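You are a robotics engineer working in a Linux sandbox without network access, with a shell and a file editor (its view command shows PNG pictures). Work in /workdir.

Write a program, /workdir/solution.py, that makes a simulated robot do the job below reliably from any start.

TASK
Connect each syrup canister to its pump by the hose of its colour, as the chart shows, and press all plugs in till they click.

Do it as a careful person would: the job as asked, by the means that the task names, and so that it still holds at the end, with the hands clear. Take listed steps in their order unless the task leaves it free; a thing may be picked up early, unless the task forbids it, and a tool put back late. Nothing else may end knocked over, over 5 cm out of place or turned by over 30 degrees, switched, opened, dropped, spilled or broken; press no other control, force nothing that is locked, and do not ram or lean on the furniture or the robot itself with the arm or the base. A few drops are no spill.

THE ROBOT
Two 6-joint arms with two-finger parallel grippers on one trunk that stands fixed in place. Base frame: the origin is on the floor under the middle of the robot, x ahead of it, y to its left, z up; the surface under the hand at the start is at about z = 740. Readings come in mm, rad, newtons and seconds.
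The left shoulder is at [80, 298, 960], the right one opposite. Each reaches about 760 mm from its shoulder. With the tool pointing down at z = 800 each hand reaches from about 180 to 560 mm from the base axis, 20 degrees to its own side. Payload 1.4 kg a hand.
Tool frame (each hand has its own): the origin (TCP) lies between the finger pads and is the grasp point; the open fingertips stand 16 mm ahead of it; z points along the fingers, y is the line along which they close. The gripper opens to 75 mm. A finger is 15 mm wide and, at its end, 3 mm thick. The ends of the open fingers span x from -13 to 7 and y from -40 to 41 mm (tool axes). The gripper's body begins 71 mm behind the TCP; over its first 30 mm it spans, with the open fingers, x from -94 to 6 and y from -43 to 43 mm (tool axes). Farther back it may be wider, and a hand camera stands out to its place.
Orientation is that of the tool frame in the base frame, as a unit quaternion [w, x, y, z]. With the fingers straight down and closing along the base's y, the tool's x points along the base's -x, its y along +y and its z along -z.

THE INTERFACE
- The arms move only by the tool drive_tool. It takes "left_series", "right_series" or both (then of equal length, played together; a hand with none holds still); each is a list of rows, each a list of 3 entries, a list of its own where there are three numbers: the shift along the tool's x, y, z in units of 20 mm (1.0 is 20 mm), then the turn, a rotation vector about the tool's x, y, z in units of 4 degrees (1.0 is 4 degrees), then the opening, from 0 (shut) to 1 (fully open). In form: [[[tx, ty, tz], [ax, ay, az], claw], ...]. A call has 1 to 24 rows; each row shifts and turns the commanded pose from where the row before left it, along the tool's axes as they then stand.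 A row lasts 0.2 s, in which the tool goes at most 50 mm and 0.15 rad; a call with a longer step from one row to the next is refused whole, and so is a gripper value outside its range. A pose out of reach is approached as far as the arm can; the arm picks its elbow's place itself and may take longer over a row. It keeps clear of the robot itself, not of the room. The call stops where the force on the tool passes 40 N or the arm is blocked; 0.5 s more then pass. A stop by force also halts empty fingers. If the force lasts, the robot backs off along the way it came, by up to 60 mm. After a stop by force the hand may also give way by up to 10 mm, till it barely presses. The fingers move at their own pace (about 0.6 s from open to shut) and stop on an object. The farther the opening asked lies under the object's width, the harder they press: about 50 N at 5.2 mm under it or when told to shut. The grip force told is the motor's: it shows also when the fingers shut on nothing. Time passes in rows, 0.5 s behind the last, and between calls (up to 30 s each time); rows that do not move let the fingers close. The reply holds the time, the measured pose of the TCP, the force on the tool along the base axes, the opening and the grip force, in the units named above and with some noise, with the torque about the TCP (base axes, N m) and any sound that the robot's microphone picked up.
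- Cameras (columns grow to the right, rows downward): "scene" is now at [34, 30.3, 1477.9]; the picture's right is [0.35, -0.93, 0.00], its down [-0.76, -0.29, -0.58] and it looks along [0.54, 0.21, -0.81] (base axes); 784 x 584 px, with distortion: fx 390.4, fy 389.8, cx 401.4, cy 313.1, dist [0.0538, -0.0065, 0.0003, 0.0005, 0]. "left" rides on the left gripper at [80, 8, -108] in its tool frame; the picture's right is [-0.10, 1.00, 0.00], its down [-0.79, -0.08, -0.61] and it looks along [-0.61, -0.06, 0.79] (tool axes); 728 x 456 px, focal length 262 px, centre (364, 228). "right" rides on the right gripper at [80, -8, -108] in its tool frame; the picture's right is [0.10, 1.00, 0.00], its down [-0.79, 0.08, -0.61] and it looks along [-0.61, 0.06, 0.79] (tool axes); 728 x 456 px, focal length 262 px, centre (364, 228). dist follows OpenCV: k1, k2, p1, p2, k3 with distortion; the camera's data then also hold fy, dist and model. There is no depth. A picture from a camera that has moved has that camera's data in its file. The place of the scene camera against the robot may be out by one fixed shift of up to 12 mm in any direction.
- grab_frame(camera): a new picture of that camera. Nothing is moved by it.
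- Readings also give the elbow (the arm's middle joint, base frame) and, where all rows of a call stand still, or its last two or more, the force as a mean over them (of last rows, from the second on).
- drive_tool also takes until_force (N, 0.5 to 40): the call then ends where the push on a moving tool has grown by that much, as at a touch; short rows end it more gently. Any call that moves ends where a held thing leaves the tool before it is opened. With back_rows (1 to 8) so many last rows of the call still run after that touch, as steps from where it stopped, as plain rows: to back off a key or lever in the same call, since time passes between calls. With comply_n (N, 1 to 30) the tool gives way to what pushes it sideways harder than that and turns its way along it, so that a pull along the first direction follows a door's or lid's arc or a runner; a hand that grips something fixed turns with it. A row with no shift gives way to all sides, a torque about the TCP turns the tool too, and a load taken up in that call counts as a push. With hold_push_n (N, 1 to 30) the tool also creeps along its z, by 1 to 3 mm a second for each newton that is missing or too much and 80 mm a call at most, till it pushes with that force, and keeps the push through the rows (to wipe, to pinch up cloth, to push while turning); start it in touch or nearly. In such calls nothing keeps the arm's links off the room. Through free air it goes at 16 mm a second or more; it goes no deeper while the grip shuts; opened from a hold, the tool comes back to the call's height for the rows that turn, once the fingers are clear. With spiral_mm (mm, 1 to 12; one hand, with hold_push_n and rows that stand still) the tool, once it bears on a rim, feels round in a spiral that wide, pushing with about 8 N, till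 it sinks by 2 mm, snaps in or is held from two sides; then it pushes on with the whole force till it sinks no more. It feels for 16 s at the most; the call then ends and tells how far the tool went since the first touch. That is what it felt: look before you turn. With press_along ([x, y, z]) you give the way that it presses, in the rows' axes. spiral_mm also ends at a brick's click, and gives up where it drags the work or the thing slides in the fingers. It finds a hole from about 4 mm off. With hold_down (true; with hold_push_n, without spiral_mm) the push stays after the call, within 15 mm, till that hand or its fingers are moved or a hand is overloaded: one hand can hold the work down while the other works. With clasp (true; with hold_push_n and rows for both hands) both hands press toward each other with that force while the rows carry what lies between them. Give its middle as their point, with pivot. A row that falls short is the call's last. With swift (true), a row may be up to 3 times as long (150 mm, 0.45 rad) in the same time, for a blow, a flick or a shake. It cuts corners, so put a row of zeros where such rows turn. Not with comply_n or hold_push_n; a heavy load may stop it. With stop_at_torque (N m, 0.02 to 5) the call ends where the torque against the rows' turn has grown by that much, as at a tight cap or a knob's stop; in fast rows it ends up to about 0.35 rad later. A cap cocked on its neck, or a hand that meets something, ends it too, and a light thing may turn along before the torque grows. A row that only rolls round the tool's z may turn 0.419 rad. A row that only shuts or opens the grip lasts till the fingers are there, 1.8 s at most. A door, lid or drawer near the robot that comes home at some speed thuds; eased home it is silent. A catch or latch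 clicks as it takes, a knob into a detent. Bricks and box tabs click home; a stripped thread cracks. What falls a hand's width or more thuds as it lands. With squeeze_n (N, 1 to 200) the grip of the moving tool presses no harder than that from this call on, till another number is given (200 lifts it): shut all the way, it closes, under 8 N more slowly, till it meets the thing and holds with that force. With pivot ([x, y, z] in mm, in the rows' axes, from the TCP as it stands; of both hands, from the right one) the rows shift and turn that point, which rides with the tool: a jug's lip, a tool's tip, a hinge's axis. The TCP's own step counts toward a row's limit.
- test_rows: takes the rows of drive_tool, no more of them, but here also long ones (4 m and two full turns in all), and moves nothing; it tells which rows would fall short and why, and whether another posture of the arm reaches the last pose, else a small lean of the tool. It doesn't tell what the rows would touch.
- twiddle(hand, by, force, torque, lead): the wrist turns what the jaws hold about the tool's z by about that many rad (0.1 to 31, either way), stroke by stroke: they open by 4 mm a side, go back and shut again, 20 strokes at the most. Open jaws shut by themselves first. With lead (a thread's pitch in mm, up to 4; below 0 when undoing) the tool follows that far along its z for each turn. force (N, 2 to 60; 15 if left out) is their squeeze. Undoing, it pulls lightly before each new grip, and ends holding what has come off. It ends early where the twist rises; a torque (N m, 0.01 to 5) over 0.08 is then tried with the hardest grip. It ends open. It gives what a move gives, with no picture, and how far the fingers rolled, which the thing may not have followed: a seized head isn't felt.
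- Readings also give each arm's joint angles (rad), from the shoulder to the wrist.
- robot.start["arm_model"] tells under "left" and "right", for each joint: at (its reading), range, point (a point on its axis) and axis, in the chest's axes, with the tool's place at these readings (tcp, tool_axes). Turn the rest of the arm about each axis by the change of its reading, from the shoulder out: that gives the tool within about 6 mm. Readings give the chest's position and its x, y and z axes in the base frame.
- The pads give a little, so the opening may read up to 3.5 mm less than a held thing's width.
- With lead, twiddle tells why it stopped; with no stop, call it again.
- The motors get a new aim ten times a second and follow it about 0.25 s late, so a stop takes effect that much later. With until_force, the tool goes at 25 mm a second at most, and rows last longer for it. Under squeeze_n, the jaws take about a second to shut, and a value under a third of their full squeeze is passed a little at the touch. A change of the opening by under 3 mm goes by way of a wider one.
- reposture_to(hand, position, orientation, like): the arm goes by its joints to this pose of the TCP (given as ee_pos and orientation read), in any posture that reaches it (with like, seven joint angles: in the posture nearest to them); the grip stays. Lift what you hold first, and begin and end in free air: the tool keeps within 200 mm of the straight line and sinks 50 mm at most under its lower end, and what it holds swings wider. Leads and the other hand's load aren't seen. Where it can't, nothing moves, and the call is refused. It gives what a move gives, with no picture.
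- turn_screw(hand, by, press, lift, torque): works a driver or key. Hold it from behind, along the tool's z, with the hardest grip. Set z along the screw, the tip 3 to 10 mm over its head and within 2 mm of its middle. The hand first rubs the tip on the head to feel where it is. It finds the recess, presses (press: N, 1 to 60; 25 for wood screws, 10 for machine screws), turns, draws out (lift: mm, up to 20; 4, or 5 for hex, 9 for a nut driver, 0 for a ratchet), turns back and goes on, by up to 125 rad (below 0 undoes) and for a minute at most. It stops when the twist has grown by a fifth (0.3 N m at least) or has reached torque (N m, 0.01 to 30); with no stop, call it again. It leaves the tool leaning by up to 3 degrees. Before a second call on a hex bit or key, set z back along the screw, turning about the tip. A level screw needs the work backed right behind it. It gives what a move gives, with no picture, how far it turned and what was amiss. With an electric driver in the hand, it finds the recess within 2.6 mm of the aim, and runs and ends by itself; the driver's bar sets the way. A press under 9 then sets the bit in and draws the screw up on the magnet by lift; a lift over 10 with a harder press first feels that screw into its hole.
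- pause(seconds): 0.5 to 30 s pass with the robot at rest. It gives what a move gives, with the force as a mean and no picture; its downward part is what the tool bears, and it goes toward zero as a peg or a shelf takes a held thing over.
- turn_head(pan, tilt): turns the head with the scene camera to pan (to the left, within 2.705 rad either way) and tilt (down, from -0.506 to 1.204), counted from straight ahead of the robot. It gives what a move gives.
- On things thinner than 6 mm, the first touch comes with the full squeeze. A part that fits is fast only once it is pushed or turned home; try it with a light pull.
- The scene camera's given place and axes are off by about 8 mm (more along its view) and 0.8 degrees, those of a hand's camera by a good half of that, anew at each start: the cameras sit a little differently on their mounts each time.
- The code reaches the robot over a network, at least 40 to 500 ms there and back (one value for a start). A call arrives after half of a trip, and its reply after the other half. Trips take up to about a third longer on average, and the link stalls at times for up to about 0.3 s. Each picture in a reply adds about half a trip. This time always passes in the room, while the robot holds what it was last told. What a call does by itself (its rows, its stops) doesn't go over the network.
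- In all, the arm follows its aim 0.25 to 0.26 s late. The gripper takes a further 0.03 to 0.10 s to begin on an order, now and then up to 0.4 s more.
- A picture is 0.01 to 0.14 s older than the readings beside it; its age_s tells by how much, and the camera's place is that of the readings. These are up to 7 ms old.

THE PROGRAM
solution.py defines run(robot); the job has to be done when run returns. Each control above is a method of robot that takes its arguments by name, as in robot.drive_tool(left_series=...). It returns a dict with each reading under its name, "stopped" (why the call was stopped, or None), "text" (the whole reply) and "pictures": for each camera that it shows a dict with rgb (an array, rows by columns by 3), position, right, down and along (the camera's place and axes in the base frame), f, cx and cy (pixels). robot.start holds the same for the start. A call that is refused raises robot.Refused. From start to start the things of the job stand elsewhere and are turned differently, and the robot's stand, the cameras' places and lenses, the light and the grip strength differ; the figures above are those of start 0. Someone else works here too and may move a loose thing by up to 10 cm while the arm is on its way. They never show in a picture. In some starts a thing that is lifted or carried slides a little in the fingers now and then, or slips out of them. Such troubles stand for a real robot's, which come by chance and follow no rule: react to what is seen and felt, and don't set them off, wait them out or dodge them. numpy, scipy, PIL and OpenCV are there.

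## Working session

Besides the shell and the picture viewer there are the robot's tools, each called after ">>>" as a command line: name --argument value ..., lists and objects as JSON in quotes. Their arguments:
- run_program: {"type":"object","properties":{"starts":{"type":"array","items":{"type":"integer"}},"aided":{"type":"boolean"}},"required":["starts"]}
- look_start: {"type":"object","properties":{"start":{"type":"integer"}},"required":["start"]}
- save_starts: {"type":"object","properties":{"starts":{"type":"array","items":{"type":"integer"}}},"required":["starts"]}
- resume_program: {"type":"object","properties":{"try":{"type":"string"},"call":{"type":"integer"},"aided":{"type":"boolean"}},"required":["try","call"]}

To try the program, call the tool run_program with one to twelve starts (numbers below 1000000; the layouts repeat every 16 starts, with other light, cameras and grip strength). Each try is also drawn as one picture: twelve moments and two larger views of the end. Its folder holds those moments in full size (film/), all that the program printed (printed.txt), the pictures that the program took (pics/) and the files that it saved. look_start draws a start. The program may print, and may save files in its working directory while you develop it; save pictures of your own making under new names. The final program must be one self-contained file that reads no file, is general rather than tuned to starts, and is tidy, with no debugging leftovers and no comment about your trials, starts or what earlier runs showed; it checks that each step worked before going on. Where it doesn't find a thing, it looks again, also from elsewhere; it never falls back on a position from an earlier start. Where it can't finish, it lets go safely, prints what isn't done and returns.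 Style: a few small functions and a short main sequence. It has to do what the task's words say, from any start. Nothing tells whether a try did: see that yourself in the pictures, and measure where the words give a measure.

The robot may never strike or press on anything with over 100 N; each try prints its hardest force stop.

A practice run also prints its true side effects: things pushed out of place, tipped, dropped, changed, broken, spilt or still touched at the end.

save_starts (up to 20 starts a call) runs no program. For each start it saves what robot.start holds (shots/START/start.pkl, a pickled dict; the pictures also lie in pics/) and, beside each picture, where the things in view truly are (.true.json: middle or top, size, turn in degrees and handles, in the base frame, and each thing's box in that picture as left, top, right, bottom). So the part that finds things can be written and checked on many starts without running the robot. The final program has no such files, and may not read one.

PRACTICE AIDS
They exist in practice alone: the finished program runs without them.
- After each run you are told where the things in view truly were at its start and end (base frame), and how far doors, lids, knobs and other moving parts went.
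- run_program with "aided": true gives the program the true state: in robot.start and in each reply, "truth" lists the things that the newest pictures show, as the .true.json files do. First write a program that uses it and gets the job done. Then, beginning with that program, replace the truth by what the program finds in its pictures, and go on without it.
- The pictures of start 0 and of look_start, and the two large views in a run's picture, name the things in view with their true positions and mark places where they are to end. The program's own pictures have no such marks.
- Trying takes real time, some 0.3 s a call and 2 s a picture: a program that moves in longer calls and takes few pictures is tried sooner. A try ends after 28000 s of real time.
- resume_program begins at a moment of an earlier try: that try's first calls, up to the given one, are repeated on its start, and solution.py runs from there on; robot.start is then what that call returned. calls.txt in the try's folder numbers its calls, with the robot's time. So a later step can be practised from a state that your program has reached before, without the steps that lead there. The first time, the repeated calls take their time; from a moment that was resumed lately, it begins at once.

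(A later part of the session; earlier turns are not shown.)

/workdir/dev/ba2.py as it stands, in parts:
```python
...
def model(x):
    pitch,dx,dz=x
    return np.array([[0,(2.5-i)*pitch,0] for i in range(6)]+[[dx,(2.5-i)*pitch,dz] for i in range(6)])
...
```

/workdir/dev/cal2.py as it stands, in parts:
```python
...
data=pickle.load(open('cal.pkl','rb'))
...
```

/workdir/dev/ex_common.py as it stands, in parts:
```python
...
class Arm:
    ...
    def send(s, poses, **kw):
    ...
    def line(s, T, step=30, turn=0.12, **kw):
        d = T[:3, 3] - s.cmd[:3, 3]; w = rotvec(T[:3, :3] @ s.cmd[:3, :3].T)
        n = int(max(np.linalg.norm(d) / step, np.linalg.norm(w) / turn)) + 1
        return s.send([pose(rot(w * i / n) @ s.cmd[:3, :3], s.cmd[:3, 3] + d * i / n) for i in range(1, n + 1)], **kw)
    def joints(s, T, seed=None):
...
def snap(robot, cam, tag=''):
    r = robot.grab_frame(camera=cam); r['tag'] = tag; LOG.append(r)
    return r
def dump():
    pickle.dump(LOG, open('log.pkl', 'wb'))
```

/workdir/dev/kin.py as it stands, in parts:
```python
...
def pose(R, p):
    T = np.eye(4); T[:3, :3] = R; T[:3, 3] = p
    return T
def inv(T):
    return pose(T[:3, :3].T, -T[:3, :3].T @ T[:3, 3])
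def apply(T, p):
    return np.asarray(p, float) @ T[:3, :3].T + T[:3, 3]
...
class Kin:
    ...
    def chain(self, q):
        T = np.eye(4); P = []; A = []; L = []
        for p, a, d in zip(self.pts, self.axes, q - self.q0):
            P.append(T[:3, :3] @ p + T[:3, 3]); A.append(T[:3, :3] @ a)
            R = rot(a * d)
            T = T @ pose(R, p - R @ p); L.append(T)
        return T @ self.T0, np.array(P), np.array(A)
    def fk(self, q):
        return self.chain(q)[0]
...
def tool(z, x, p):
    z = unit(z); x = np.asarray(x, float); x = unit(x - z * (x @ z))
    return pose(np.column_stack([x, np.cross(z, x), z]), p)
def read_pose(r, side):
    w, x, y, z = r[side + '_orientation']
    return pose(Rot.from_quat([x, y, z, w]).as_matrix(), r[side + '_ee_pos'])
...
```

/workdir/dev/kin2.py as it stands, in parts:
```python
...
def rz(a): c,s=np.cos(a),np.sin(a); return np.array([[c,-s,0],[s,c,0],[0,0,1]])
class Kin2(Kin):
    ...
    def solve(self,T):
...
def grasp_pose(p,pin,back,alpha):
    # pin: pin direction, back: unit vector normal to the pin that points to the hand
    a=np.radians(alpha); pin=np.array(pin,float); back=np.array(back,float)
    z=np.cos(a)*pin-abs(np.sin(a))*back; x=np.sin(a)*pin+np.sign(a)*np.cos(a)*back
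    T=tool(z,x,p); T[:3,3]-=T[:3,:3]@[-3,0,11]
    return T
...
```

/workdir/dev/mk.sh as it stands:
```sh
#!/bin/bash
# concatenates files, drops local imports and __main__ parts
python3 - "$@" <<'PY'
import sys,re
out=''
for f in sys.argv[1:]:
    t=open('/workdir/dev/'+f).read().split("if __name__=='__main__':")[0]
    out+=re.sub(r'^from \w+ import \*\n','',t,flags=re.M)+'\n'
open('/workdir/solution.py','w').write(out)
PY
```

```bash
cd /workdir/dev && cat > cal3.py <<'EOF'
from cal2 import *
for st in data:
    start,U,obs,scene,sidx,suv=data[st]
    for s in ['left','right']:
        k=Kin2(start,s); O=[o for o in obs if o['side']==s]
        Q=np.array([k.solve(o['T']) for o in O]); Lg=np.array([k.solve(o['cmd']) for o in O])-Q; D=np.sign(np.diff(Q,axis=0)); G=np.array([grav(k,q) for q in Q])
        out=[]
        for j in range(6):
            A=np.c_[D[:,j],G[1:,j],np.ones(len(D))]; c=np.linalg.lstsq(A[:,:2],Lg[1:,j],rcond=None)[0]; out.append([c[0],c[1],(A[:,:2]@c-Lg[1:,j]).std()])
        print(st,s,'dir',np.array(out)[:,0]*1000,'g',np.array(out)[:,1]*1000,'res',np.array(out)[:,2]*1000)
print(G.min(0),G.max(0))
print(Lg[1:12]*1000*D[:11])
EOF
python3 cal3.py
cat > ex3.py <<'EOF'
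def grav(k,q):
    T,P,A=k.chain(q)
    masses=[(1.2,(P[1]+P[2])/2,2),(0.9,(P[2]+P[3])/2,3),(0.45,(P[3]+apply(T,k.wrist))/2,4),(0.4,apply(T,k.wrist),5),(0.8,apply(T,[-38,0,-90]),6)]
    return np.array([sum(np.cross(c-P[j],[0,0,-9.81*m])@A[j] for m,c,n in masses if j<n)/1000 for j in range(6)])
def run(robot):
    L, R = Arm(robot,'left'), Arm(robot,'right'); k = Kin2(robot.start,'left')
    off=np.radians([-0.09,-0.38,-0.38,-1.49,1.55,1.09]); flex=np.radians([0,.04,.21,.17,.84,.08]); gb=np.radians([0,-.02,-.02,.09,.1,0])
    def dq(q): g=grav(k,q); return off+flex*g+gb*np.tanh(g/.1)
    def toread(T): q=k.solve(T); return k.fk(q-dq(q))
    def true(): q=k.solve(L.T); return k.fk(q+dq(q))
    def settle(T,n=2):
        want=toread(T)
        for i in range(n):
            C=L.cmd@inv(L.T)@want; L.send([C]); print('   settle',true()[:3,3]-T[:3,3])
    U=pose(rz(np.radians(.42)),[409.02,23.83,793.6]); H=apply(U,model([56.25,90.85,64.44]))
    def plugs(r,name='yellow'): return [(t['centre'],t['yaw'],t['tilt']) for t in r['truth'] if t['name']==name+' hose plug']
    R.joints(tool([0,0,-1],[-1,0,0],[330,-330,1000])); R.joints(tool([0,.75,-.66],[0,-1,-1],[380,-250,900]))
    a=np.radians(174); pin=np.array([np.cos(a),np.sin(a),0]); c=np.array([280,338,746.5])
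    G=grasp_pose(c,pin,[0,0,1],55); G[:3,3]+=pin*-2; G[2,3]=740+18.3+1
    up=lambda T,h: pose(T[:3,:3],T[:3,3]+[0,0,h])
    L.open=.5
    L.joints(toread(up(G,60))); snap(robot,'left'); L.line(toread(up(G,8))); settle(up(G,8)); snap(robot,'left')
    for h in [4,2,0,-2,-4]:
        L.line(toread(up(G,h))); print(h,true()[:3,3]-G[:3,3],L.r['left_ft_force'])
    L.line(toread(up(G,-1)))
    snap(robot,'left'); L.open=0; r=L.send([L.cmd]); print(r['left_opening'],r['left_grip_force']); Tg=true()
    r=snap(robot,'left'); print(plugs(r), Tg[:3,3])
    L.line(toread(up(G,100))); r=snap(robot,'left'); print(plugs(r), true()[:3,3]); snap(robot,'scene')
    L.line(toread(up(G,300))); r=snap(robot,'left'); print(plugs(r), true()[:3,3]); r=snap(robot,'scene'); print(plugs(r)); snap(robot,'right')
    inhand=inv(Tg)@tool(pin,[0,0,1],c+pin*20.5); print(inhand)
    def at(p,az=0): return tool([0,0,-1],[-np.cos(az),-np.sin(az),0],p)@inv(inhand)
    L.joints(toread(at([300,150,950],-.5))); snap(robot,'scene')
    L.line(toread(at(H[2]+[0,0,30],-.5))); settle(at(H[2]+[0,0,30],-.5)); r=snap(robot,'left'); print(plugs(r),(true()@inhand)[:3,3]); snap(robot,'scene'); snap(robot,'right')
    L.line(toread(at(H[2]+[0,0,4],-.5))); settle(at(H[2]+[0,0,4],-.5),3); r=snap(robot,'left'); print(plugs(r),(true()@inhand)[:3,3],H[2]); snap(robot,'right')
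    for i in range(8):
        r=L.send([up(L.cmd,-3)]); print(i,(true()@inhand)[:3,3]-H[2],r['left_ft_force'],[l for l in r['text'].split('\n') if not l.startswith(('left','right','chest','head'))])
        if r['stopped'] or r['left_ft_force'][2]>25: break
    r=snap(robot,'left'); print(plugs(r)); snap(robot,'right')
    dump()
EOF
./mk.sh kin.py kin2.py ba.py ba2.py ex_common.py ex3.py
```

```text
8 left dir [1.23 2.51 2.68 2.23 1.86 3.47] g [  0.     0.38  -0.53   2.42  -7.56 119.49] res [1.9  2.37 2.94 2.77 2.45 2.8 ]
8 right dir [1.17 5.29 5.74 1.58 1.6  1.51] g [  0.     0.68  -1.05   0.48  -5.44 -21.22] res [2.62 5.36 8.06 6.15 1.76 2.6 ]
13 left dir [1.92 3.08 4.85 1.75 2.1  2.24] g [ 0.   -0.06  0.36 -4.51 -0.96 15.61] res [3.17 3.89 5.64 5.96 2.94 3.31]
13 right dir [2.04 3.37 2.4  1.82 1.12 3.1 ] g [ 0.    0.31 -0.65 -0.65 -2.09 86.74] res [2.69 3.15 6.02 5.5  2.54 3.39]
6 left dir [1.1  3.78 3.47 2.56 1.96 2.27] g [  0.     0.13  -0.32  -0.57  -0.82 -24.84] res [1.3  3.54 5.23 3.95 2.2  1.98]
6 right dir [1.6  4.54 2.83 0.6  2.23 2.35] g [ 0.    0.02 -0.45  4.65 -5.3  40.67] res [2.25 2.86 4.1  4.65 1.79 1.96]
[ 0.    4.04  5.1  -0.1  -0.35 -0.02] [ 0.   10.6   6.17  1.09  0.27  0.02]
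[[ 1.31 -2.16  3.52 -0.11  2.99  2.51]
 [ 3.78  3.25  0.39 -3.31  1.73  0.83]
 [ 2.27  2.6  -0.45  1.17  2.7   2.65]
 [ 0.13  7.52 -5.36 -4.3   0.67  2.35]
 [ 4.24  2.58  2.27 -0.12  5.63  2.63]
 [ 2.42  2.72  3.8   3.58  2.36  1.19]
 [ 0.09  6.88  5.71  3.79  2.36  4.31]
 [ 0.01  2.21  2.6   0.56  1.03 -1.05]
 [ 4.14  8.76  1.46 -1.53  4.9   4.44]
 [ 7.67  4.89  3.21  2.96  6.06  6.75]
 [-0.92  6.14 10.89 -7.14  0.28  0.16]]
```

>>> run_program --starts '[8]' --aided true

```text
start 8: the program crashed; ended at 22 s after 25 calls; force stops 0; side effects: yellow hose a is still touched; picture: runs/004_start8/film.png
truly, at the start (base frame, mm): yellow hose middle [425.0, 362.0, 743.0]; yellow hose plug middle [280.0, 338.0, 746.0], turned -96.0 degrees; yellow hose plug middle [563.0, 308.0, 746.0], turned -96.0 degrees; orange hose middle [393.0, -410.0, 743.0]; orange hose plug middle [245.0, -412.0, 746.0], turned -74.0 degrees; orange hose plug middle [519.0, -334.0, 746.0], turned -74.0 degrees; green hose middle [525.0, -246.0, 745.0]; green hose plug middle [395.0, -179.0, 747.0], turned -101.0 degrees; green hose plug middle [671.0, -233.0, 746.0], turned -101.0 degrees; red hose middle [450.0, 472.0, 743.0]; red hose plug middle [304.0, 447.0, 746.0], turned -96.0 degrees; red hose plug middle [588.0, 419.0, 746.0], turned -96.0 degrees; blue hose middle [358.0, 263.0, 743.0]; blue hose plug middle [224.0, 202.0, 746.0], turned -81.0 degrees; blue hose plug middle [505.0, 248.0, 746.0], turned -81.0 degrees; purple hose middle [401.0, -185.0, 743.0]
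truly, at the end (base frame, mm): yellow hose middle [411.0, 355.0, 822.0]; yellow hose plug middle [277.0, 334.0, 887.0], turned -97.0 degrees; yellow hose plug middle [540.0, 315.0, 751.0], turned -74.0 degrees; orange hose middle [393.0, -410.0, 743.0]; orange hose plug middle [245.0, -412.0, 746.0], turned -74.0 degrees; orange hose plug middle [519.0, -334.0, 746.0], turned -74.0 degrees; green hose middle [525.0, -246.0, 745.0]; green hose plug middle [395.0, -179.0, 747.0], turned -101.0 degrees; green hose plug middle [671.0, -233.0, 746.0], turned -101.0 degrees; red hose middle [450.0, 472.0, 743.0]; red hose plug middle [304.0, 447.0, 746.0], turned -96.0 degrees; red hose plug middle [588.0, 419.0, 746.0], turned -96.0 degrees; blue hose middle [358.0, 263.0, 743.0]; blue hose plug middle [224.0, 202.0, 746.0], turned -81.0 degrees; blue hose plug middle [505.0, 248.0, 746.0], turned -81.0 degrees; purple hose middle [401.0, -185.0, 743.0]
   settle [ 0.01 -1.14  0.17]
   settle [ 0.6  -0.13 -0.42]
4 [ 0.95 -0.54  4.91] [0.0, 1.6, 0.7]
2 [ 1.09 -0.74  2.42] [-0.6, 0.1, 0.4]
0 [ 0.3  -0.84  0.79] [-0.5, 0.0, 0.8]
-2 [ 0.92 -0.74 -0.59] [-1.3, -0.2, 0.1]
-4 [ 0.33 -0.84 -2.11] [-0.7, -0.1, 1.5]
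11.7 55.2
[([277.0, 334.0, 747.0], -97.0, 90), ([563.0, 308.0, 746.0], -96.0, 90)] [285.85 336.55 757.68]
[([278.0, 334.0, 846.0], -97.0, 90), ([561.0, 310.0, 748.0], -78.0, 73)] [286.39 335.89 857.04]
[([277.0, 334.0, 887.0], -97.0, 90), ([541.0, 315.0, 751.0], -74.0, 64)] [285.98 335.78 898.2 ]
[([277.0, 334.0, 887.0], -97.0, 90), ([540.0, 315.0, 751.0], -74.0, 64)]
[[ 0.58  0.    0.82 15.23]
 [-0.    1.   -0.    0.8 ]
 [-0.82  0.    0.58 24.37]
 [ 0.    0.    0.    1.  ]]
Traceback (most recent call last):
  File "solution.py", line 217, in run
    L.joints(toread(at([300,150,950],-.5))); snap(robot,'scene')
    ~~~~~~~~^^^^^^^^^^^^^^^^^^^^^^^^^^^^^^^
  File "solution.py", line 176, in joints
    return s.send(P[1:])
           ~~~~~~^^^^^^^
  File "solution.py", line 159, in send
    r = s.robot.drive_tool(**{s.side + '_series': rows}, **kw); s.take(r)
Refused: row 1 steps farther than a row can; nothing moved
```

```bash
cd /workdir/dev && cat > mont.py <<'EOF'
import sys,cv2,glob,numpy as np
# usage: mont.py out cols scale file[:x,y,w,h]...
out,cols,scale=sys.argv[1],int(sys.argv[2]),float(sys.argv[3]); ims=[]
for a in sys.argv[4:]:
    f,*c=a.split(':'); im=cv2.imread(f)
    if c: x,y,w,h=map(int,c[0].split(',')); im=im[y:y+h,x:x+w]
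    im=cv2.resize(im,None,fx=scale,fy=scale,interpolation=cv2.INTER_CUBIC if scale>1 else cv2.INTER_AREA)
    cv2.putText(im,f.split('/')[-1][:-4],(4,14),0,.5,(255,0,255),1); ims.append(im)
H=max(i.shape[0] for i in ims); W=max(i.shape[1] for i in ims); rows=-(-len(ims)//cols)
o=np.zeros((rows*H,cols*W,3),np.uint8)
for n,i in enumerate(ims): o[n//cols*H:n//cols*H+i.shape[0],n%cols*W:n%cols*W+i.shape[1]]=i
cv2.imwrite(out,o)
EOF
cd ../runs/004_start8; ls pics/*.png; tail -12 calls.txt; P=$(ls pics/*.png | tail -n +4); python3 ../../dev/mont.py /tmp/a.png 3 0.7 $P
```

```text
pics/000_left.png
pics/000_right.png
pics/000_scene.png
pics/005_left.png
pics/010_left.png
pics/018_left.png
pics/020_left.png
pics/022_left.png
pics/023_scene.png
pics/025_left.png
pics/026_scene.png
pics/027_right.png
13 15.4 s drive_tool
14 16.2 s drive_tool
15 16.4 s grab_frame
16 17.5 s drive_tool
17 17.7 s grab_frame
18 19.2 s drive_tool
19 19.3 s grab_frame
20 19.5 s grab_frame
21 20.6 s drive_tool
22 20.8 s grab_frame
23 21.0 s grab_frame
24 21.2 s grab_frame
```

View /tmp/a.png

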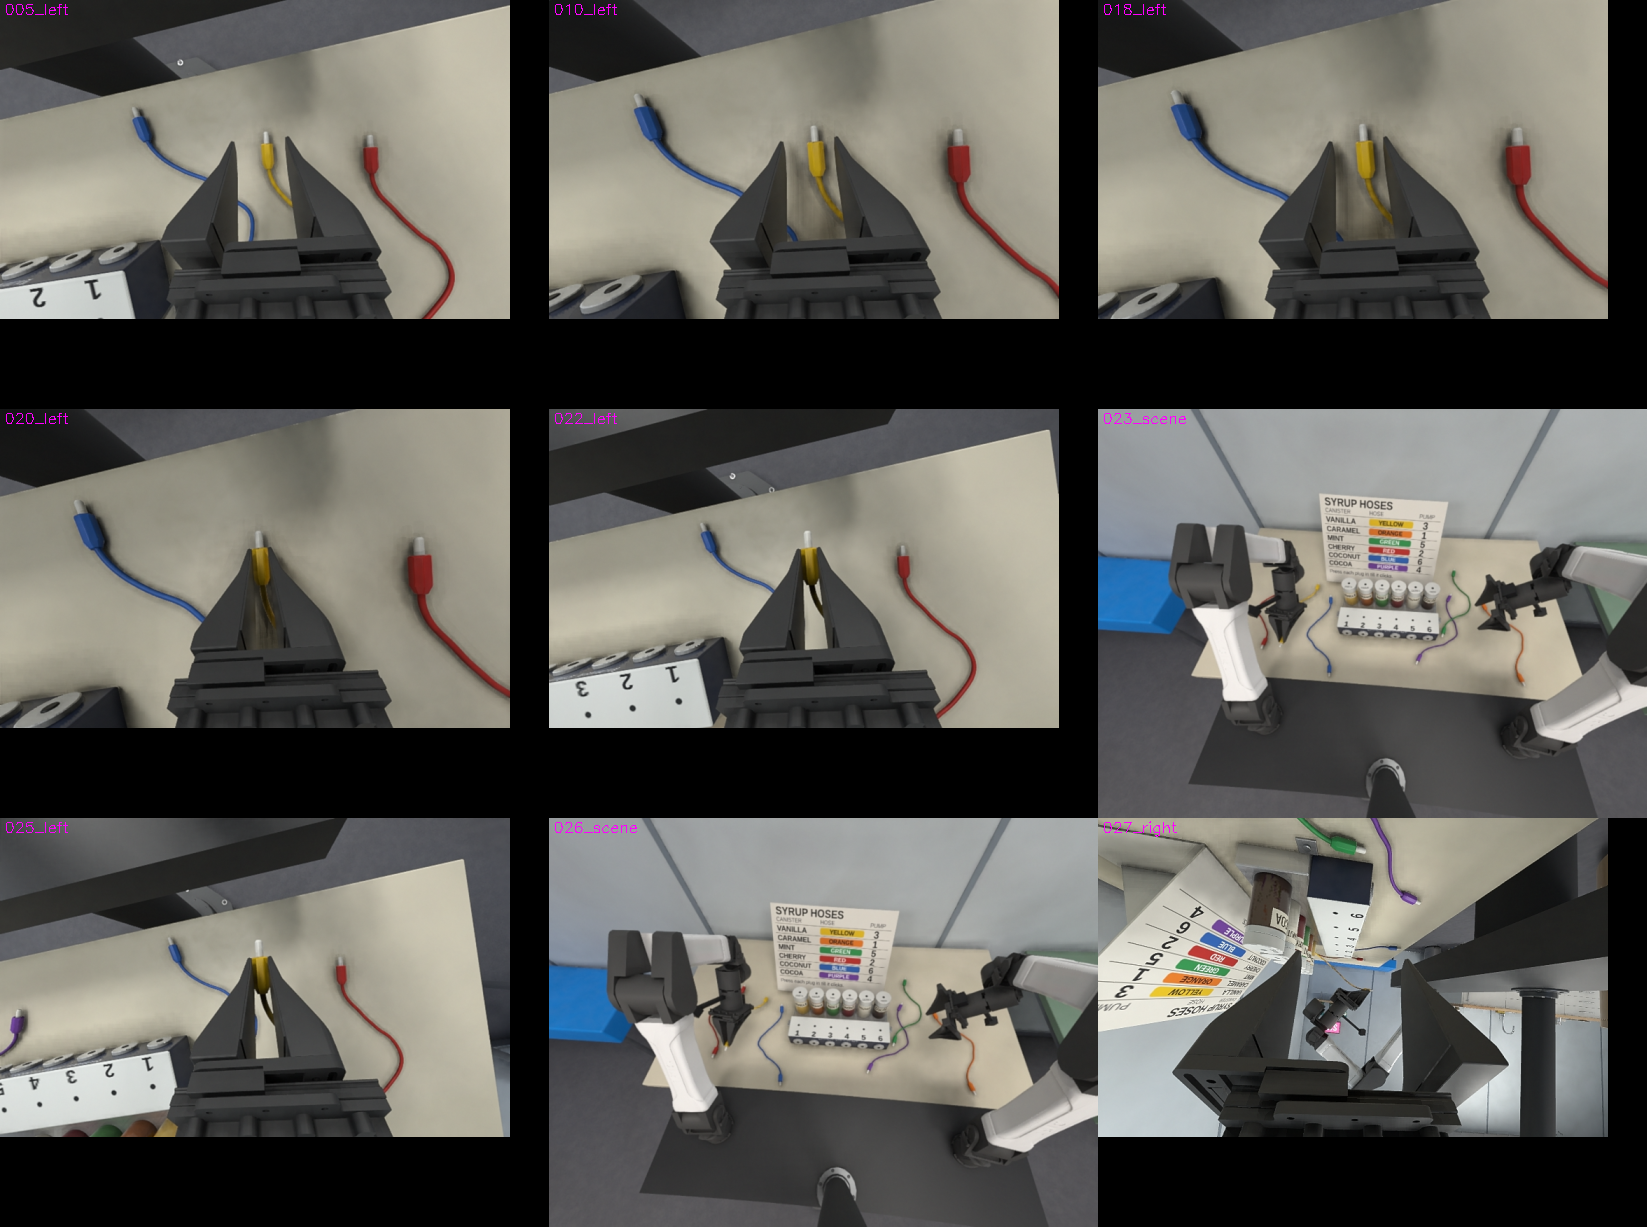

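```bash
cd /workdir/dev && python3 - <<'EOF'
t=open('ex3.py').read()
t=t.replace("""    L.line(toread(up(G,300))); r=snap(robot,'left'); print(plugs(r), true()[:3,3]); r=snap(robot,'scene'); print(plugs(r)); snap(robot,'right')
""","")
t=t.replace("; r=snap(robot,'left'); print(plugs(r), true()[:3,3]); snap(robot,'scene')","")
t=t.replace("L.line(toread(up(G,100)))","L.line(toread(up(G,100))); L.joints(toread(tool([0,0,-1],[-1,0,0],[300,300,950]))); r=snap(robot,'scene'); print(plugs(r)); snap(robot,'right')")
t=t.replace("L.joints(toread(up(G,60))); snap(robot,'left'); L.line(toread(up(G,8))); settle(up(G,8)); snap(robot,'left')","L.joints(toread(up(G,60))); L.line(toread(up(G,8))); settle(up(G,8))")
t=t.replace("L.joints(toread(at([300,150,950],-.5))); snap(robot,'scene')","L.joints(toread(at([380,250,900],-.3))); r=snap(robot,'scene'); print(plugs(r)); snap(robot,'right')")
t=t.replace("    dump()","""    L.open=.4; L.send([L.cmd]); snap(robot,'left'); L.line(L.cmd@pose(np.eye(3),[0,0,-60]));L.joints(toread(tool([0,0,-1],[-1,0,0],[300,300,1000]))); r=snap(robot,'scene'); print(plugs(r)); snap(robot,'right'); snap(robot,'left')
    dump()""")
open('ex3.py','w').write(t)
EOF
./mk.sh kin.py kin2.py ba.py ba2.py ex_common.py ex3.py
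```

```text
(no output)
```

>>> run_program --starts '[8]' --aided true

```text
start 8: the program ran to its end; ended at 45 s after 51 calls; force stops 1, the hardest at 40 N; side effects: none; picture: runs/005_start8/film.png
truly, at the start (base frame, mm): yellow hose middle [425.0, 362.0, 743.0]; yellow hose plug middle [280.0, 338.0, 746.0], turned -96.0 degrees; yellow hose plug middle [563.0, 308.0, 746.0], turned -96.0 degrees; orange hose middle [393.0, -410.0, 743.0]; orange hose plug middle [245.0, -412.0, 746.0], turned -74.0 degrees; orange hose plug middle [519.0, -334.0, 746.0], turned -74.0 degrees; green hose middle [525.0, -246.0, 745.0]; green hose plug middle [395.0, -179.0, 747.0], turned -101.0 degrees; green hose plug middle [671.0, -233.0, 746.0], turned -101.0 degrees; red hose middle [450.0, 472.0, 743.0]; red hose plug middle [304.0, 447.0, 746.0], turned -96.0 degrees; red hose plug middle [588.0, 419.0, 746.0], turned -96.0 degrees; blue hose middle [358.0, 263.0, 743.0]; blue hose plug middle [224.0, 202.0, 746.0], turned -81.0 degrees; blue hose plug middle [505.0, 248.0, 746.0], turned -81.0 degrees; purple hose middle [401.0, -185.0, 743.0]
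truly, at the end (base frame, mm): yellow hose middle [464.0, 152.0, 808.0]; yellow hose plug middle [405.0, 48.0, 810.0], turned -96.0 degrees; yellow hose plug middle [531.0, 288.0, 756.0], turned 76.0 degrees; orange hose middle [393.0, -410.0, 743.0]; orange hose plug middle [245.0, -412.0, 746.0], turned -74.0 degrees; orange hose plug middle [519.0, -334.0, 746.0], turned -74.0 degrees; green hose middle [525.0, -246.0, 745.0]; green hose plug middle [395.0, -179.0, 747.0], turned -101.0 degrees; green hose plug middle [671.0, -233.0, 746.0], turned -101.0 degrees; red hose middle [450.0, 472.0, 743.0]; red hose plug middle [304.0, 447.0, 746.0], turned -96.0 degrees; red hose plug middle [588.0, 419.0, 746.0], turned -96.0 degrees; blue hose middle [358.0, 263.0, 743.0]; blue hose plug middle [224.0, 202.0, 746.0], turned -81.0 degrees; blue hose plug middle [505.0, 248.0, 746.0], turned -81.0 degrees; purple hose middle [401.0, -185.0, 743.0]
   settle [ 0.12 -0.33 -0.09]
   settle [ 0.12 -0.43 -0.09]
4 [-0.24 -1.04  5.28] [0.1, -0.2, 1.0]
2 [-0.11 -1.04  2.38] [-1.8, -0.7, 1.0]
0 [ 0.3  -1.14  0.88] [-1.2, 0.4, 0.8]
-2 [ 0.72 -0.84 -0.79] [-1.1, 0.3, 0.5]
-4 [ 0.14 -1.04 -2.12] [-1.2, 0.4, 2.0]
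12.2 54.8
[([279.0, 333.0, 747.0], -96.0, 90), ([563.0, 308.0, 746.0], -96.0, 90)] [286.93 336.34 758.18]
[([301.0, 297.0, 939.0], -76.0, 55), ([492.0, 324.0, 760.0], -46.0, 19)]
[[ 0.57  0.    0.82 15.88]
 [-0.    1.   -0.    0.89]
 [-0.82  0.    0.57 25.38]
 [ 0.    0.    0.    1.  ]]
[([377.0, 246.0, 926.0], -85.0, 1), ([531.0, 328.0, 761.0], 9.0, 5)]
   settle [ 0.18 -0.67  0.23]
   settle [ 0.19  0.03 -0.21]
[([405.0, 47.0, 848.0], -96.0, 1), ([524.0, 274.0, 758.0], 67.0, 35)] [408.92  51.97 823.36]
   settle [-0.35 -0.35 -1.02]
   settle [-0.06 -0.14 -0.83]
   settle [ 1.21 -0.01  0.79]
[([406.0, 47.0, 822.0], -96.0, 1), ([529.0, 283.0, 756.0], 69.0, 43)] [410.15  51.85 798.45] [408.81  51.95 793.6 ]
0 [ 1.07 -1.13  3.09] [0.9, 0.3, -0.3] ['clock: 32.7']
1 [ 1.05 -0.77  1.48] [-2.0, 1.2, 2.6] ['clock: 33.6']
2 [ 0.53  0.03 -1.03] [-1.3, 1.0, 3.1] ['clock: 34.4']
3 [ 0.66  0.15 -3.59] [-3.7, 2.1, 5.1] ['clock: 35.3']
4 [ 0.71  0.18 -4.04] [-3.4, 3.8, 6.5] ['clock: 36.1']
5 [ 0.76  0.07 -4.72] [-5.0, 3.0, 8.4] ['clock: 37.1']
6 [ 0.76  0.02 -5.83] [-7.1, 4.8, 11.9] ['clock: 37.9']
7 [ 1.01  0.18 -8.07] [-9.4, 5.4, 13.1] ['clock: 38.8']
[([405.0, 48.0, 810.0], -96.0, 0), ([531.0, 287.0, 756.0], 71.0, 46)]
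STOP stopped in row 1 (left hand): the force on the tool passed its limit at 40 N (the readings are from after the stop); the commanded pose is now the measured one
[([405.0, 48.0, 810.0], -96.0, 1), ([531.0, 288.0, 756.0], 76.0, 46)]
```

```bash
cd /workdir/runs/005_start8; cat printed.txt | head -30;  P=$(ls pics/*.png | tail -n +6); python3 ../../dev/mont.py /tmp/a.png 4 0.6 $P
```

```text
   settle [ 0.12 -0.33 -0.09]
   settle [ 0.12 -0.43 -0.09]
4 [-0.24 -1.04  5.28] [0.1, -0.2, 1.0]
2 [-0.11 -1.04  2.38] [-1.8, -0.7, 1.0]
0 [ 0.3  -1.14  0.88] [-1.2, 0.4, 0.8]
-2 [ 0.72 -0.84 -0.79] [-1.1, 0.3, 0.5]
-4 [ 0.14 -1.04 -2.12] [-1.2, 0.4, 2.0]
12.2 54.8
[([279.0, 333.0, 747.0], -96.0, 90), ([563.0, 308.0, 746.0], -96.0, 90)] [286.93 336.34 758.18]
[([301.0, 297.0, 939.0], -76.0, 55), ([492.0, 324.0, 760.0], -46.0, 19)]
[[ 0.57  0.    0.82 15.88]
 [-0.    1.   -0.    0.89]
 [-0.82  0.    0.57 25.38]
 [ 0.    0.    0.    1.  ]]
[([377.0, 246.0, 926.0], -85.0, 1), ([531.0, 328.0, 761.0], 9.0, 5)]
   settle [ 0.18 -0.67  0.23]
   settle [ 0.19  0.03 -0.21]
[([405.0, 47.0, 848.0], -96.0, 1), ([524.0, 274.0, 758.0], 67.0, 35)] [408.92  51.97 823.36]
   settle [-0.35 -0.35 -1.02]
   settle [-0.06 -0.14 -0.83]
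   settle [ 1.21 -0.01  0.79]
[([406.0, 47.0, 822.0], -96.0, 1), ([529.0, 283.0, 756.0], 69.0, 43)] [410.15  51.85 798.45] [408.81  51.95 793.6 ]
0 [ 1.07 -1.13  3.09] [0.9, 0.3, -0.3] ['clock: 32.7']
1 [ 1.05 -0.77  1.48] [-2.0, 1.2, 2.6] ['clock: 33.6']
2 [ 0.53  0.03 -1.03] [-1.3, 1.0, 3.1] ['clock: 34.4']
3 [ 0.66  0.15 -3.59] [-3.7, 2.1, 5.1] ['clock: 35.3']
4 [ 0.71  0.18 -4.04] [-3.4, 3.8, 6.5] ['clock: 36.1']
5 [ 0.76  0.07 -4.72] [-5.0, 3.0, 8.4] ['clock: 37.1']
6 [ 0.76  0.02 -5.83] [-7.1, 4.8, 11.9] ['clock: 37.9']
7 [ 1.01  0.18 -8.07] [-9.4, 5.4, 13.1] ['clock: 38.8']
```

View /tmp/a.png

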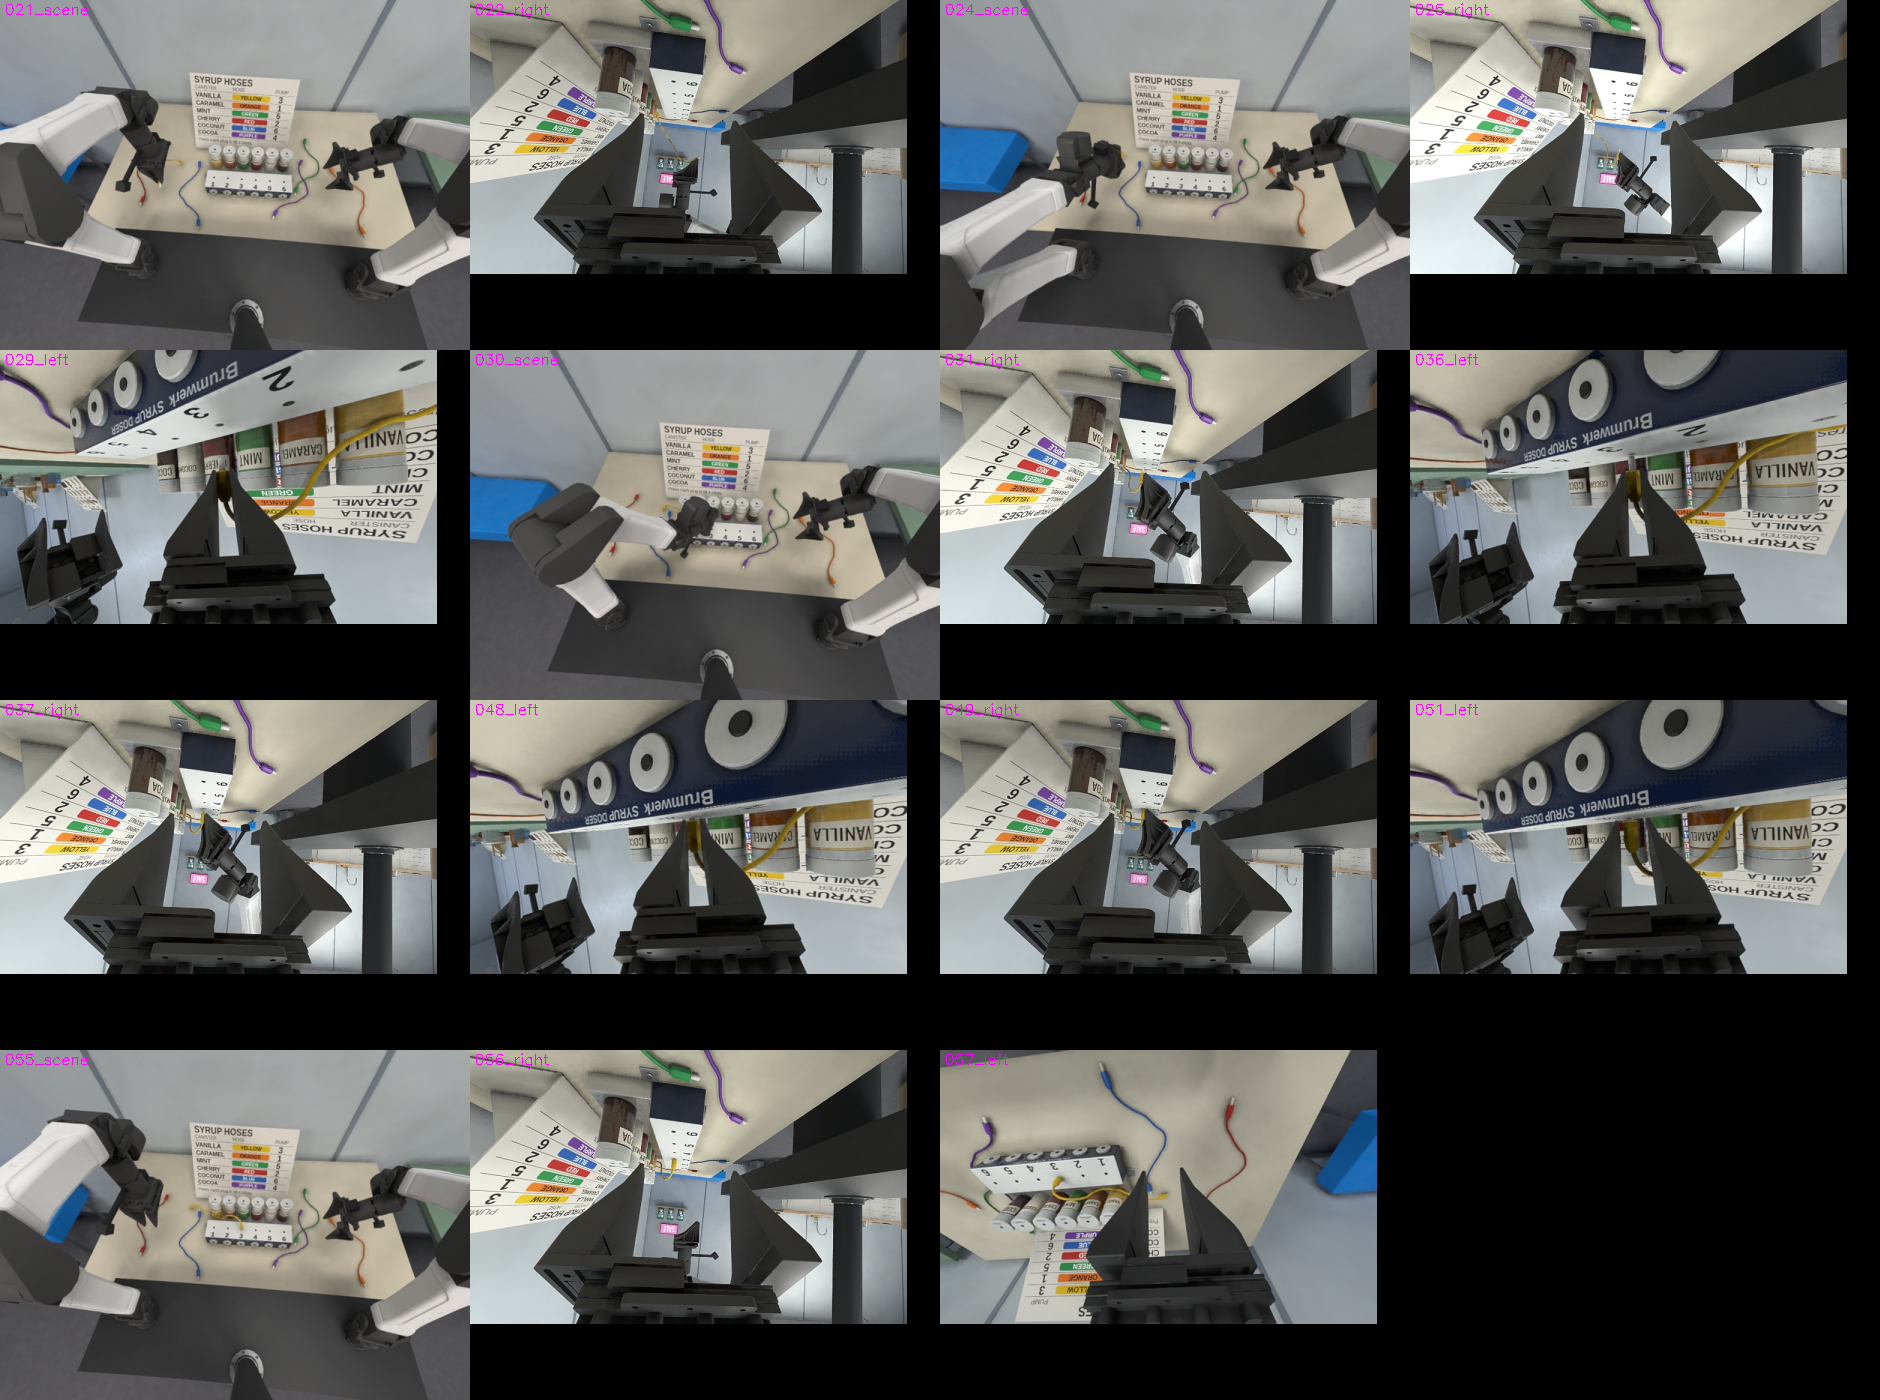

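```bash
cd /workdir/runs/005_start8; tail -16 calls.txt; python3 ../../dev/mont.py /tmp/a.png 3 2.5 pics/029_left.png:260,90,220,200 pics/036_left.png:260,90,220,200 pics/048_left.png:260,120,220,200 pics/051_left.png:260,120,220,200 pics/049_right.png:280,120,220,200 pics/055_scene.png:290,200,220,200; python3 -c "
import pickle
L=pickle.load(open('log.pkl','rb'))
print(L[-3]['truth'][:3])"
```

```text
36 33.6 s drive_tool
37 34.4 s drive_tool
38 35.3 s drive_tool
39 36.1 s drive_tool
40 37.1 s drive_tool
41 37.9 s drive_tool
42 38.8 s drive_tool
43 38.9 s grab_frame
44 39.1 s grab_frame
45 40.0 s drive_tool
46 40.2 s grab_frame
47 41.3 s drive_tool
48 44.1 s drive_tool
49 44.3 s grab_frame
50 44.5 s grab_frame
51 44.7 s grab_frame
[{'name': 'yellow hose', 'centre': [464.0, 152.0, 808.0], 'corners': [[405.0, 48.0, 828.0], [407.0, 48.0, 834.0], [526.0, 275.0, 768.0], [526.0, 275.0, 768.0]], 'top_z': 856.0}, {'name': 'yellow hose plug', 'centre': [405.0, 48.0, 810.0], 'size': [14.0, 14.0, 41.0], 'yaw': -96.0, 'tilt': 1, 'foot_top_z': [789.0, 830.0]}, {'name': 'yellow hose plug', 'centre': [531.0, 288.0, 756.0], 'size': [14.0, 14.0, 41.0], 'yaw': 76.0, 'tilt': 46, 'foot_top_z': [736.0, 775.0]}]
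```

View /tmp/a.png

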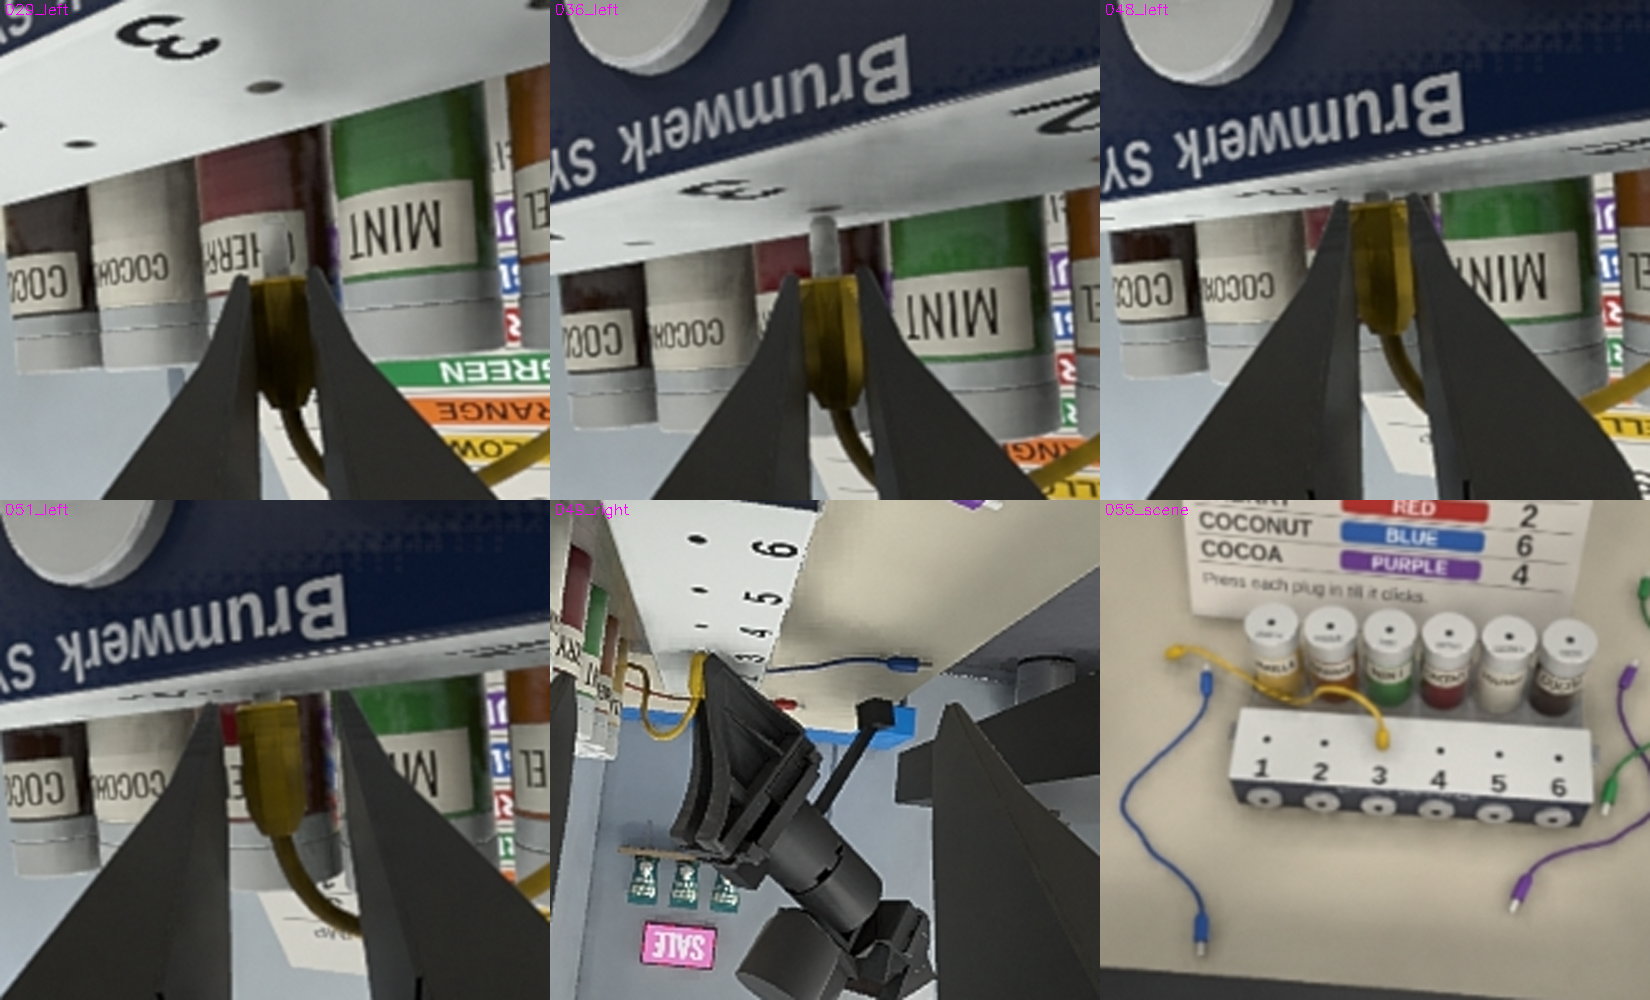

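```bash
cd /workdir/dev && cat > ex4.py <<'EOF'
def run(robot):
    print(robot.start.keys())
    T=read_pose(robot.start,'left'); d=T[:3,:3].T@[0,0,-1]
    def go(v,o=0,**kw):
        r=robot.drive_tool(left_series=[[list(np.array(v)/20),[0,0,0],o]],**kw)
        print(r['left_ee_pos'],r['left_ft_force'],r['left_wrist_torque'],r['left_opening'],[l for l in r['text'].split('\n') if not l.startswith(('left','right','chest','head'))],[k for k in r if not k.startswith(('left','right','chest','head'))])
        return r
    for i in range(9):
        r=go(d*3)
        if r['stopped'] or 'click' in r['text']: break
    r=snap(robot,'left'); print([(t['centre'],t['tilt']) for t in r['truth'] if t['name']=='yellow hose plug']); snap(robot,'right')
    for i in range(12):
        r=go(-d*4)
    r=snap(robot,'left'); print([(t['centre'],t['tilt']) for t in r['truth'] if t['name']=='yellow hose plug'])
EOF
./mk.sh kin.py ex_common.py ex4.py
```

```text
(no output)
```

>>> resume_program --try "005_start8" --call 42 --aided true

```text
start 8: the program ran to its end; ended at 55 s after 21 calls; force stops 1, the hardest at 44 N; side effects: yellow hose a is still touched; yellow hose is still touched; picture: runs/006_start8/film.png
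truly, at the start (base frame, mm): yellow hose middle [425.0, 362.0, 743.0]; yellow hose plug middle [280.0, 338.0, 746.0], turned -96.0 degrees; yellow hose plug middle [563.0, 308.0, 746.0], turned -96.0 degrees; orange hose middle [393.0, -410.0, 743.0]; orange hose plug middle [245.0, -412.0, 746.0], turned -74.0 degrees; orange hose plug middle [519.0, -334.0, 746.0], turned -74.0 degrees; green hose middle [525.0, -246.0, 745.0]; green hose plug middle [395.0, -179.0, 747.0], turned -101.0 degrees; green hose plug middle [671.0, -233.0, 746.0], turned -101.0 degrees; red hose middle [450.0, 472.0, 743.0]; red hose plug middle [304.0, 447.0, 746.0], turned -96.0 degrees; red hose plug middle [588.0, 419.0, 746.0], turned -96.0 degrees; blue hose middle [358.0, 263.0, 743.0]; blue hose plug middle [224.0, 202.0, 746.0], turned -81.0 degrees; blue hose plug middle [505.0, 248.0, 746.0], turned -81.0 degrees; purple hose middle [401.0, -185.0, 743.0]
truly, at the end (base frame, mm): yellow hose middle [460.0, 148.0, 836.0]; yellow hose plug middle [403.0, 50.0, 852.0], turned -96.0 degrees; yellow hose plug middle [525.0, 273.0, 758.0], turned 73.0 degrees; orange hose middle [393.0, -410.0, 743.0]; orange hose plug middle [245.0, -412.0, 746.0], turned -74.0 degrees; orange hose plug middle [519.0, -334.0, 746.0], turned -74.0 degrees; green hose middle [525.0, -246.0, 745.0]; green hose plug middle [395.0, -179.0, 747.0], turned -101.0 degrees; green hose plug middle [671.0, -233.0, 746.0], turned -101.0 degrees; red hose middle [450.0, 472.0, 743.0]; red hose plug middle [304.0, 447.0, 746.0], turned -96.0 degrees; red hose plug middle [588.0, 419.0, 746.0], turned -96.0 degrees; blue hose middle [358.0, 263.0, 743.0]; blue hose plug middle [224.0, 202.0, 746.0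], turned -81.0 degrees; blue hose plug middle [505.0, 248.0, 746.0], turned -81.0 degrees; purple hose middle [401.0, -185.0, 743.0]
 readings are from after the stop); the commanded pose is now the measured one'] ['stopped', 'text', 'clock', 'stops so far', 'stopped in row 1 (left hand)', 'truth', 'pictures']
[([405.0, 48.0, 810.0], 1), ([531.0, 288.0, 756.0], 46)]
[395.5, 55.3, 811.1] [1.6, -0.9, -3.6] [-0.08, -0.04, 0.03] 11.9 ['clock: 45.2', 'stops so far: 1, the hardest at 44 N'] ['stopped', 'text', 'clock', 'stops so far', 'truth', 'pictures']
[395.4, 55.2, 811.6] [5.2, -3.5, -7.6] [-0.04, -0.1, 0.02] 11.9 ['clock: 46.1', 'stops so far: 1, the hardest at 44 N'] ['stopped', 'text', 'clock', 'stops so far', 'truth', 'pictures']
[395.1, 54.7, 812.0] [6.7, -4.9, -9.9] [-0.08, -0.09, -0.02] 11.9 ['clock: 47.0', 'stops so far: 1, the hardest at 44 N'] ['stopped', 'text', 'clock', 'stops so far', 'truth', 'pictures']
[396.4, 53.4, 825.6] [1.6, -0.8, -2.8] [-0.03, -0.03, 0.01] 11.9 ['clock: 47.8', 'stops so far: 1, the hardest at 44 N'] ['stopped', 'text', 'clock', 'stops so far', 'truth', 'pictures']
[394.6, 54.7, 826.9] [0.6, -0.6, -0.6] [-0.02, -0.05, 0.03] 11.9 ['clock: 48.6', 'stops so far: 1, the hardest at 44 N'] ['stopped', 'text', 'clock', 'stops so far', 'truth', 'pictures']
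[394.8, 56.3, 830.8] [0.0, -1.7, -2.8] [-0.05, -0.02, 0.06] 11.9 ['clock: 49.5', 'stops so far: 1, the hardest at 44 N'] ['stopped', 'text', 'clock', 'stops so far', 'truth', 'pictures']
[393.4, 56.4, 833.8] [0.0, 0.1, -0.8] [-0.03, -0.02, -0.03] 11.9 ['clock: 50.4', 'stops so far: 1, the hardest at 44 N'] ['stopped', 'text', 'clock', 'stops so far', 'truth', 'pictures']
[393.5, 56.8, 837.1] [0.2, 0.7, -1.9] [-0.08, -0.03, 0.01] 11.9 ['clock: 51.2', 'stops so far: 1, the hardest at 44 N'] ['stopped', 'text', 'clock', 'stops so far', 'truth', 'pictures']
[392.6, 56.3, 842.0] [0.4, 0.7, -3.5] [-0.08, -0.08, -0.02] 11.9 ['clock: 52.1', 'stops so far: 1, the hardest at 44 N'] ['stopped', 'text', 'clock', 'stops so far', 'truth', 'pictures']
[393.4, 55.9, 845.3] [0.1, 1.0, -1.6] [-0.04, 0.01, 0.02] 11.9 ['clock: 52.9', 'stops so far: 1, the hardest at 44 N'] ['stopped', 'text', 'clock', 'stops so far', 'truth', 'pictures']
[393.3, 56.4, 849.6] [0.2, 0.2, -1.8] [0.0, -0.04, 0.03] 11.9 ['clock: 53.8', 'stops so far: 1, the hardest at 44 N'] ['stopped', 'text', 'clock', 'stops so far', 'truth', 'pictures']
[393.5, 57.1, 853.2] [2.1, -0.9, -3.0] [-0.04, 0.0, 0.01] 11.9 ['clock: 54.7', 'stops so far: 1, the hardest at 44 N'] ['stopped', 'text', 'clock', 'stops so far', 'truth', 'pictures']
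[([403.0, 50.0, 852.0], 1)]
```

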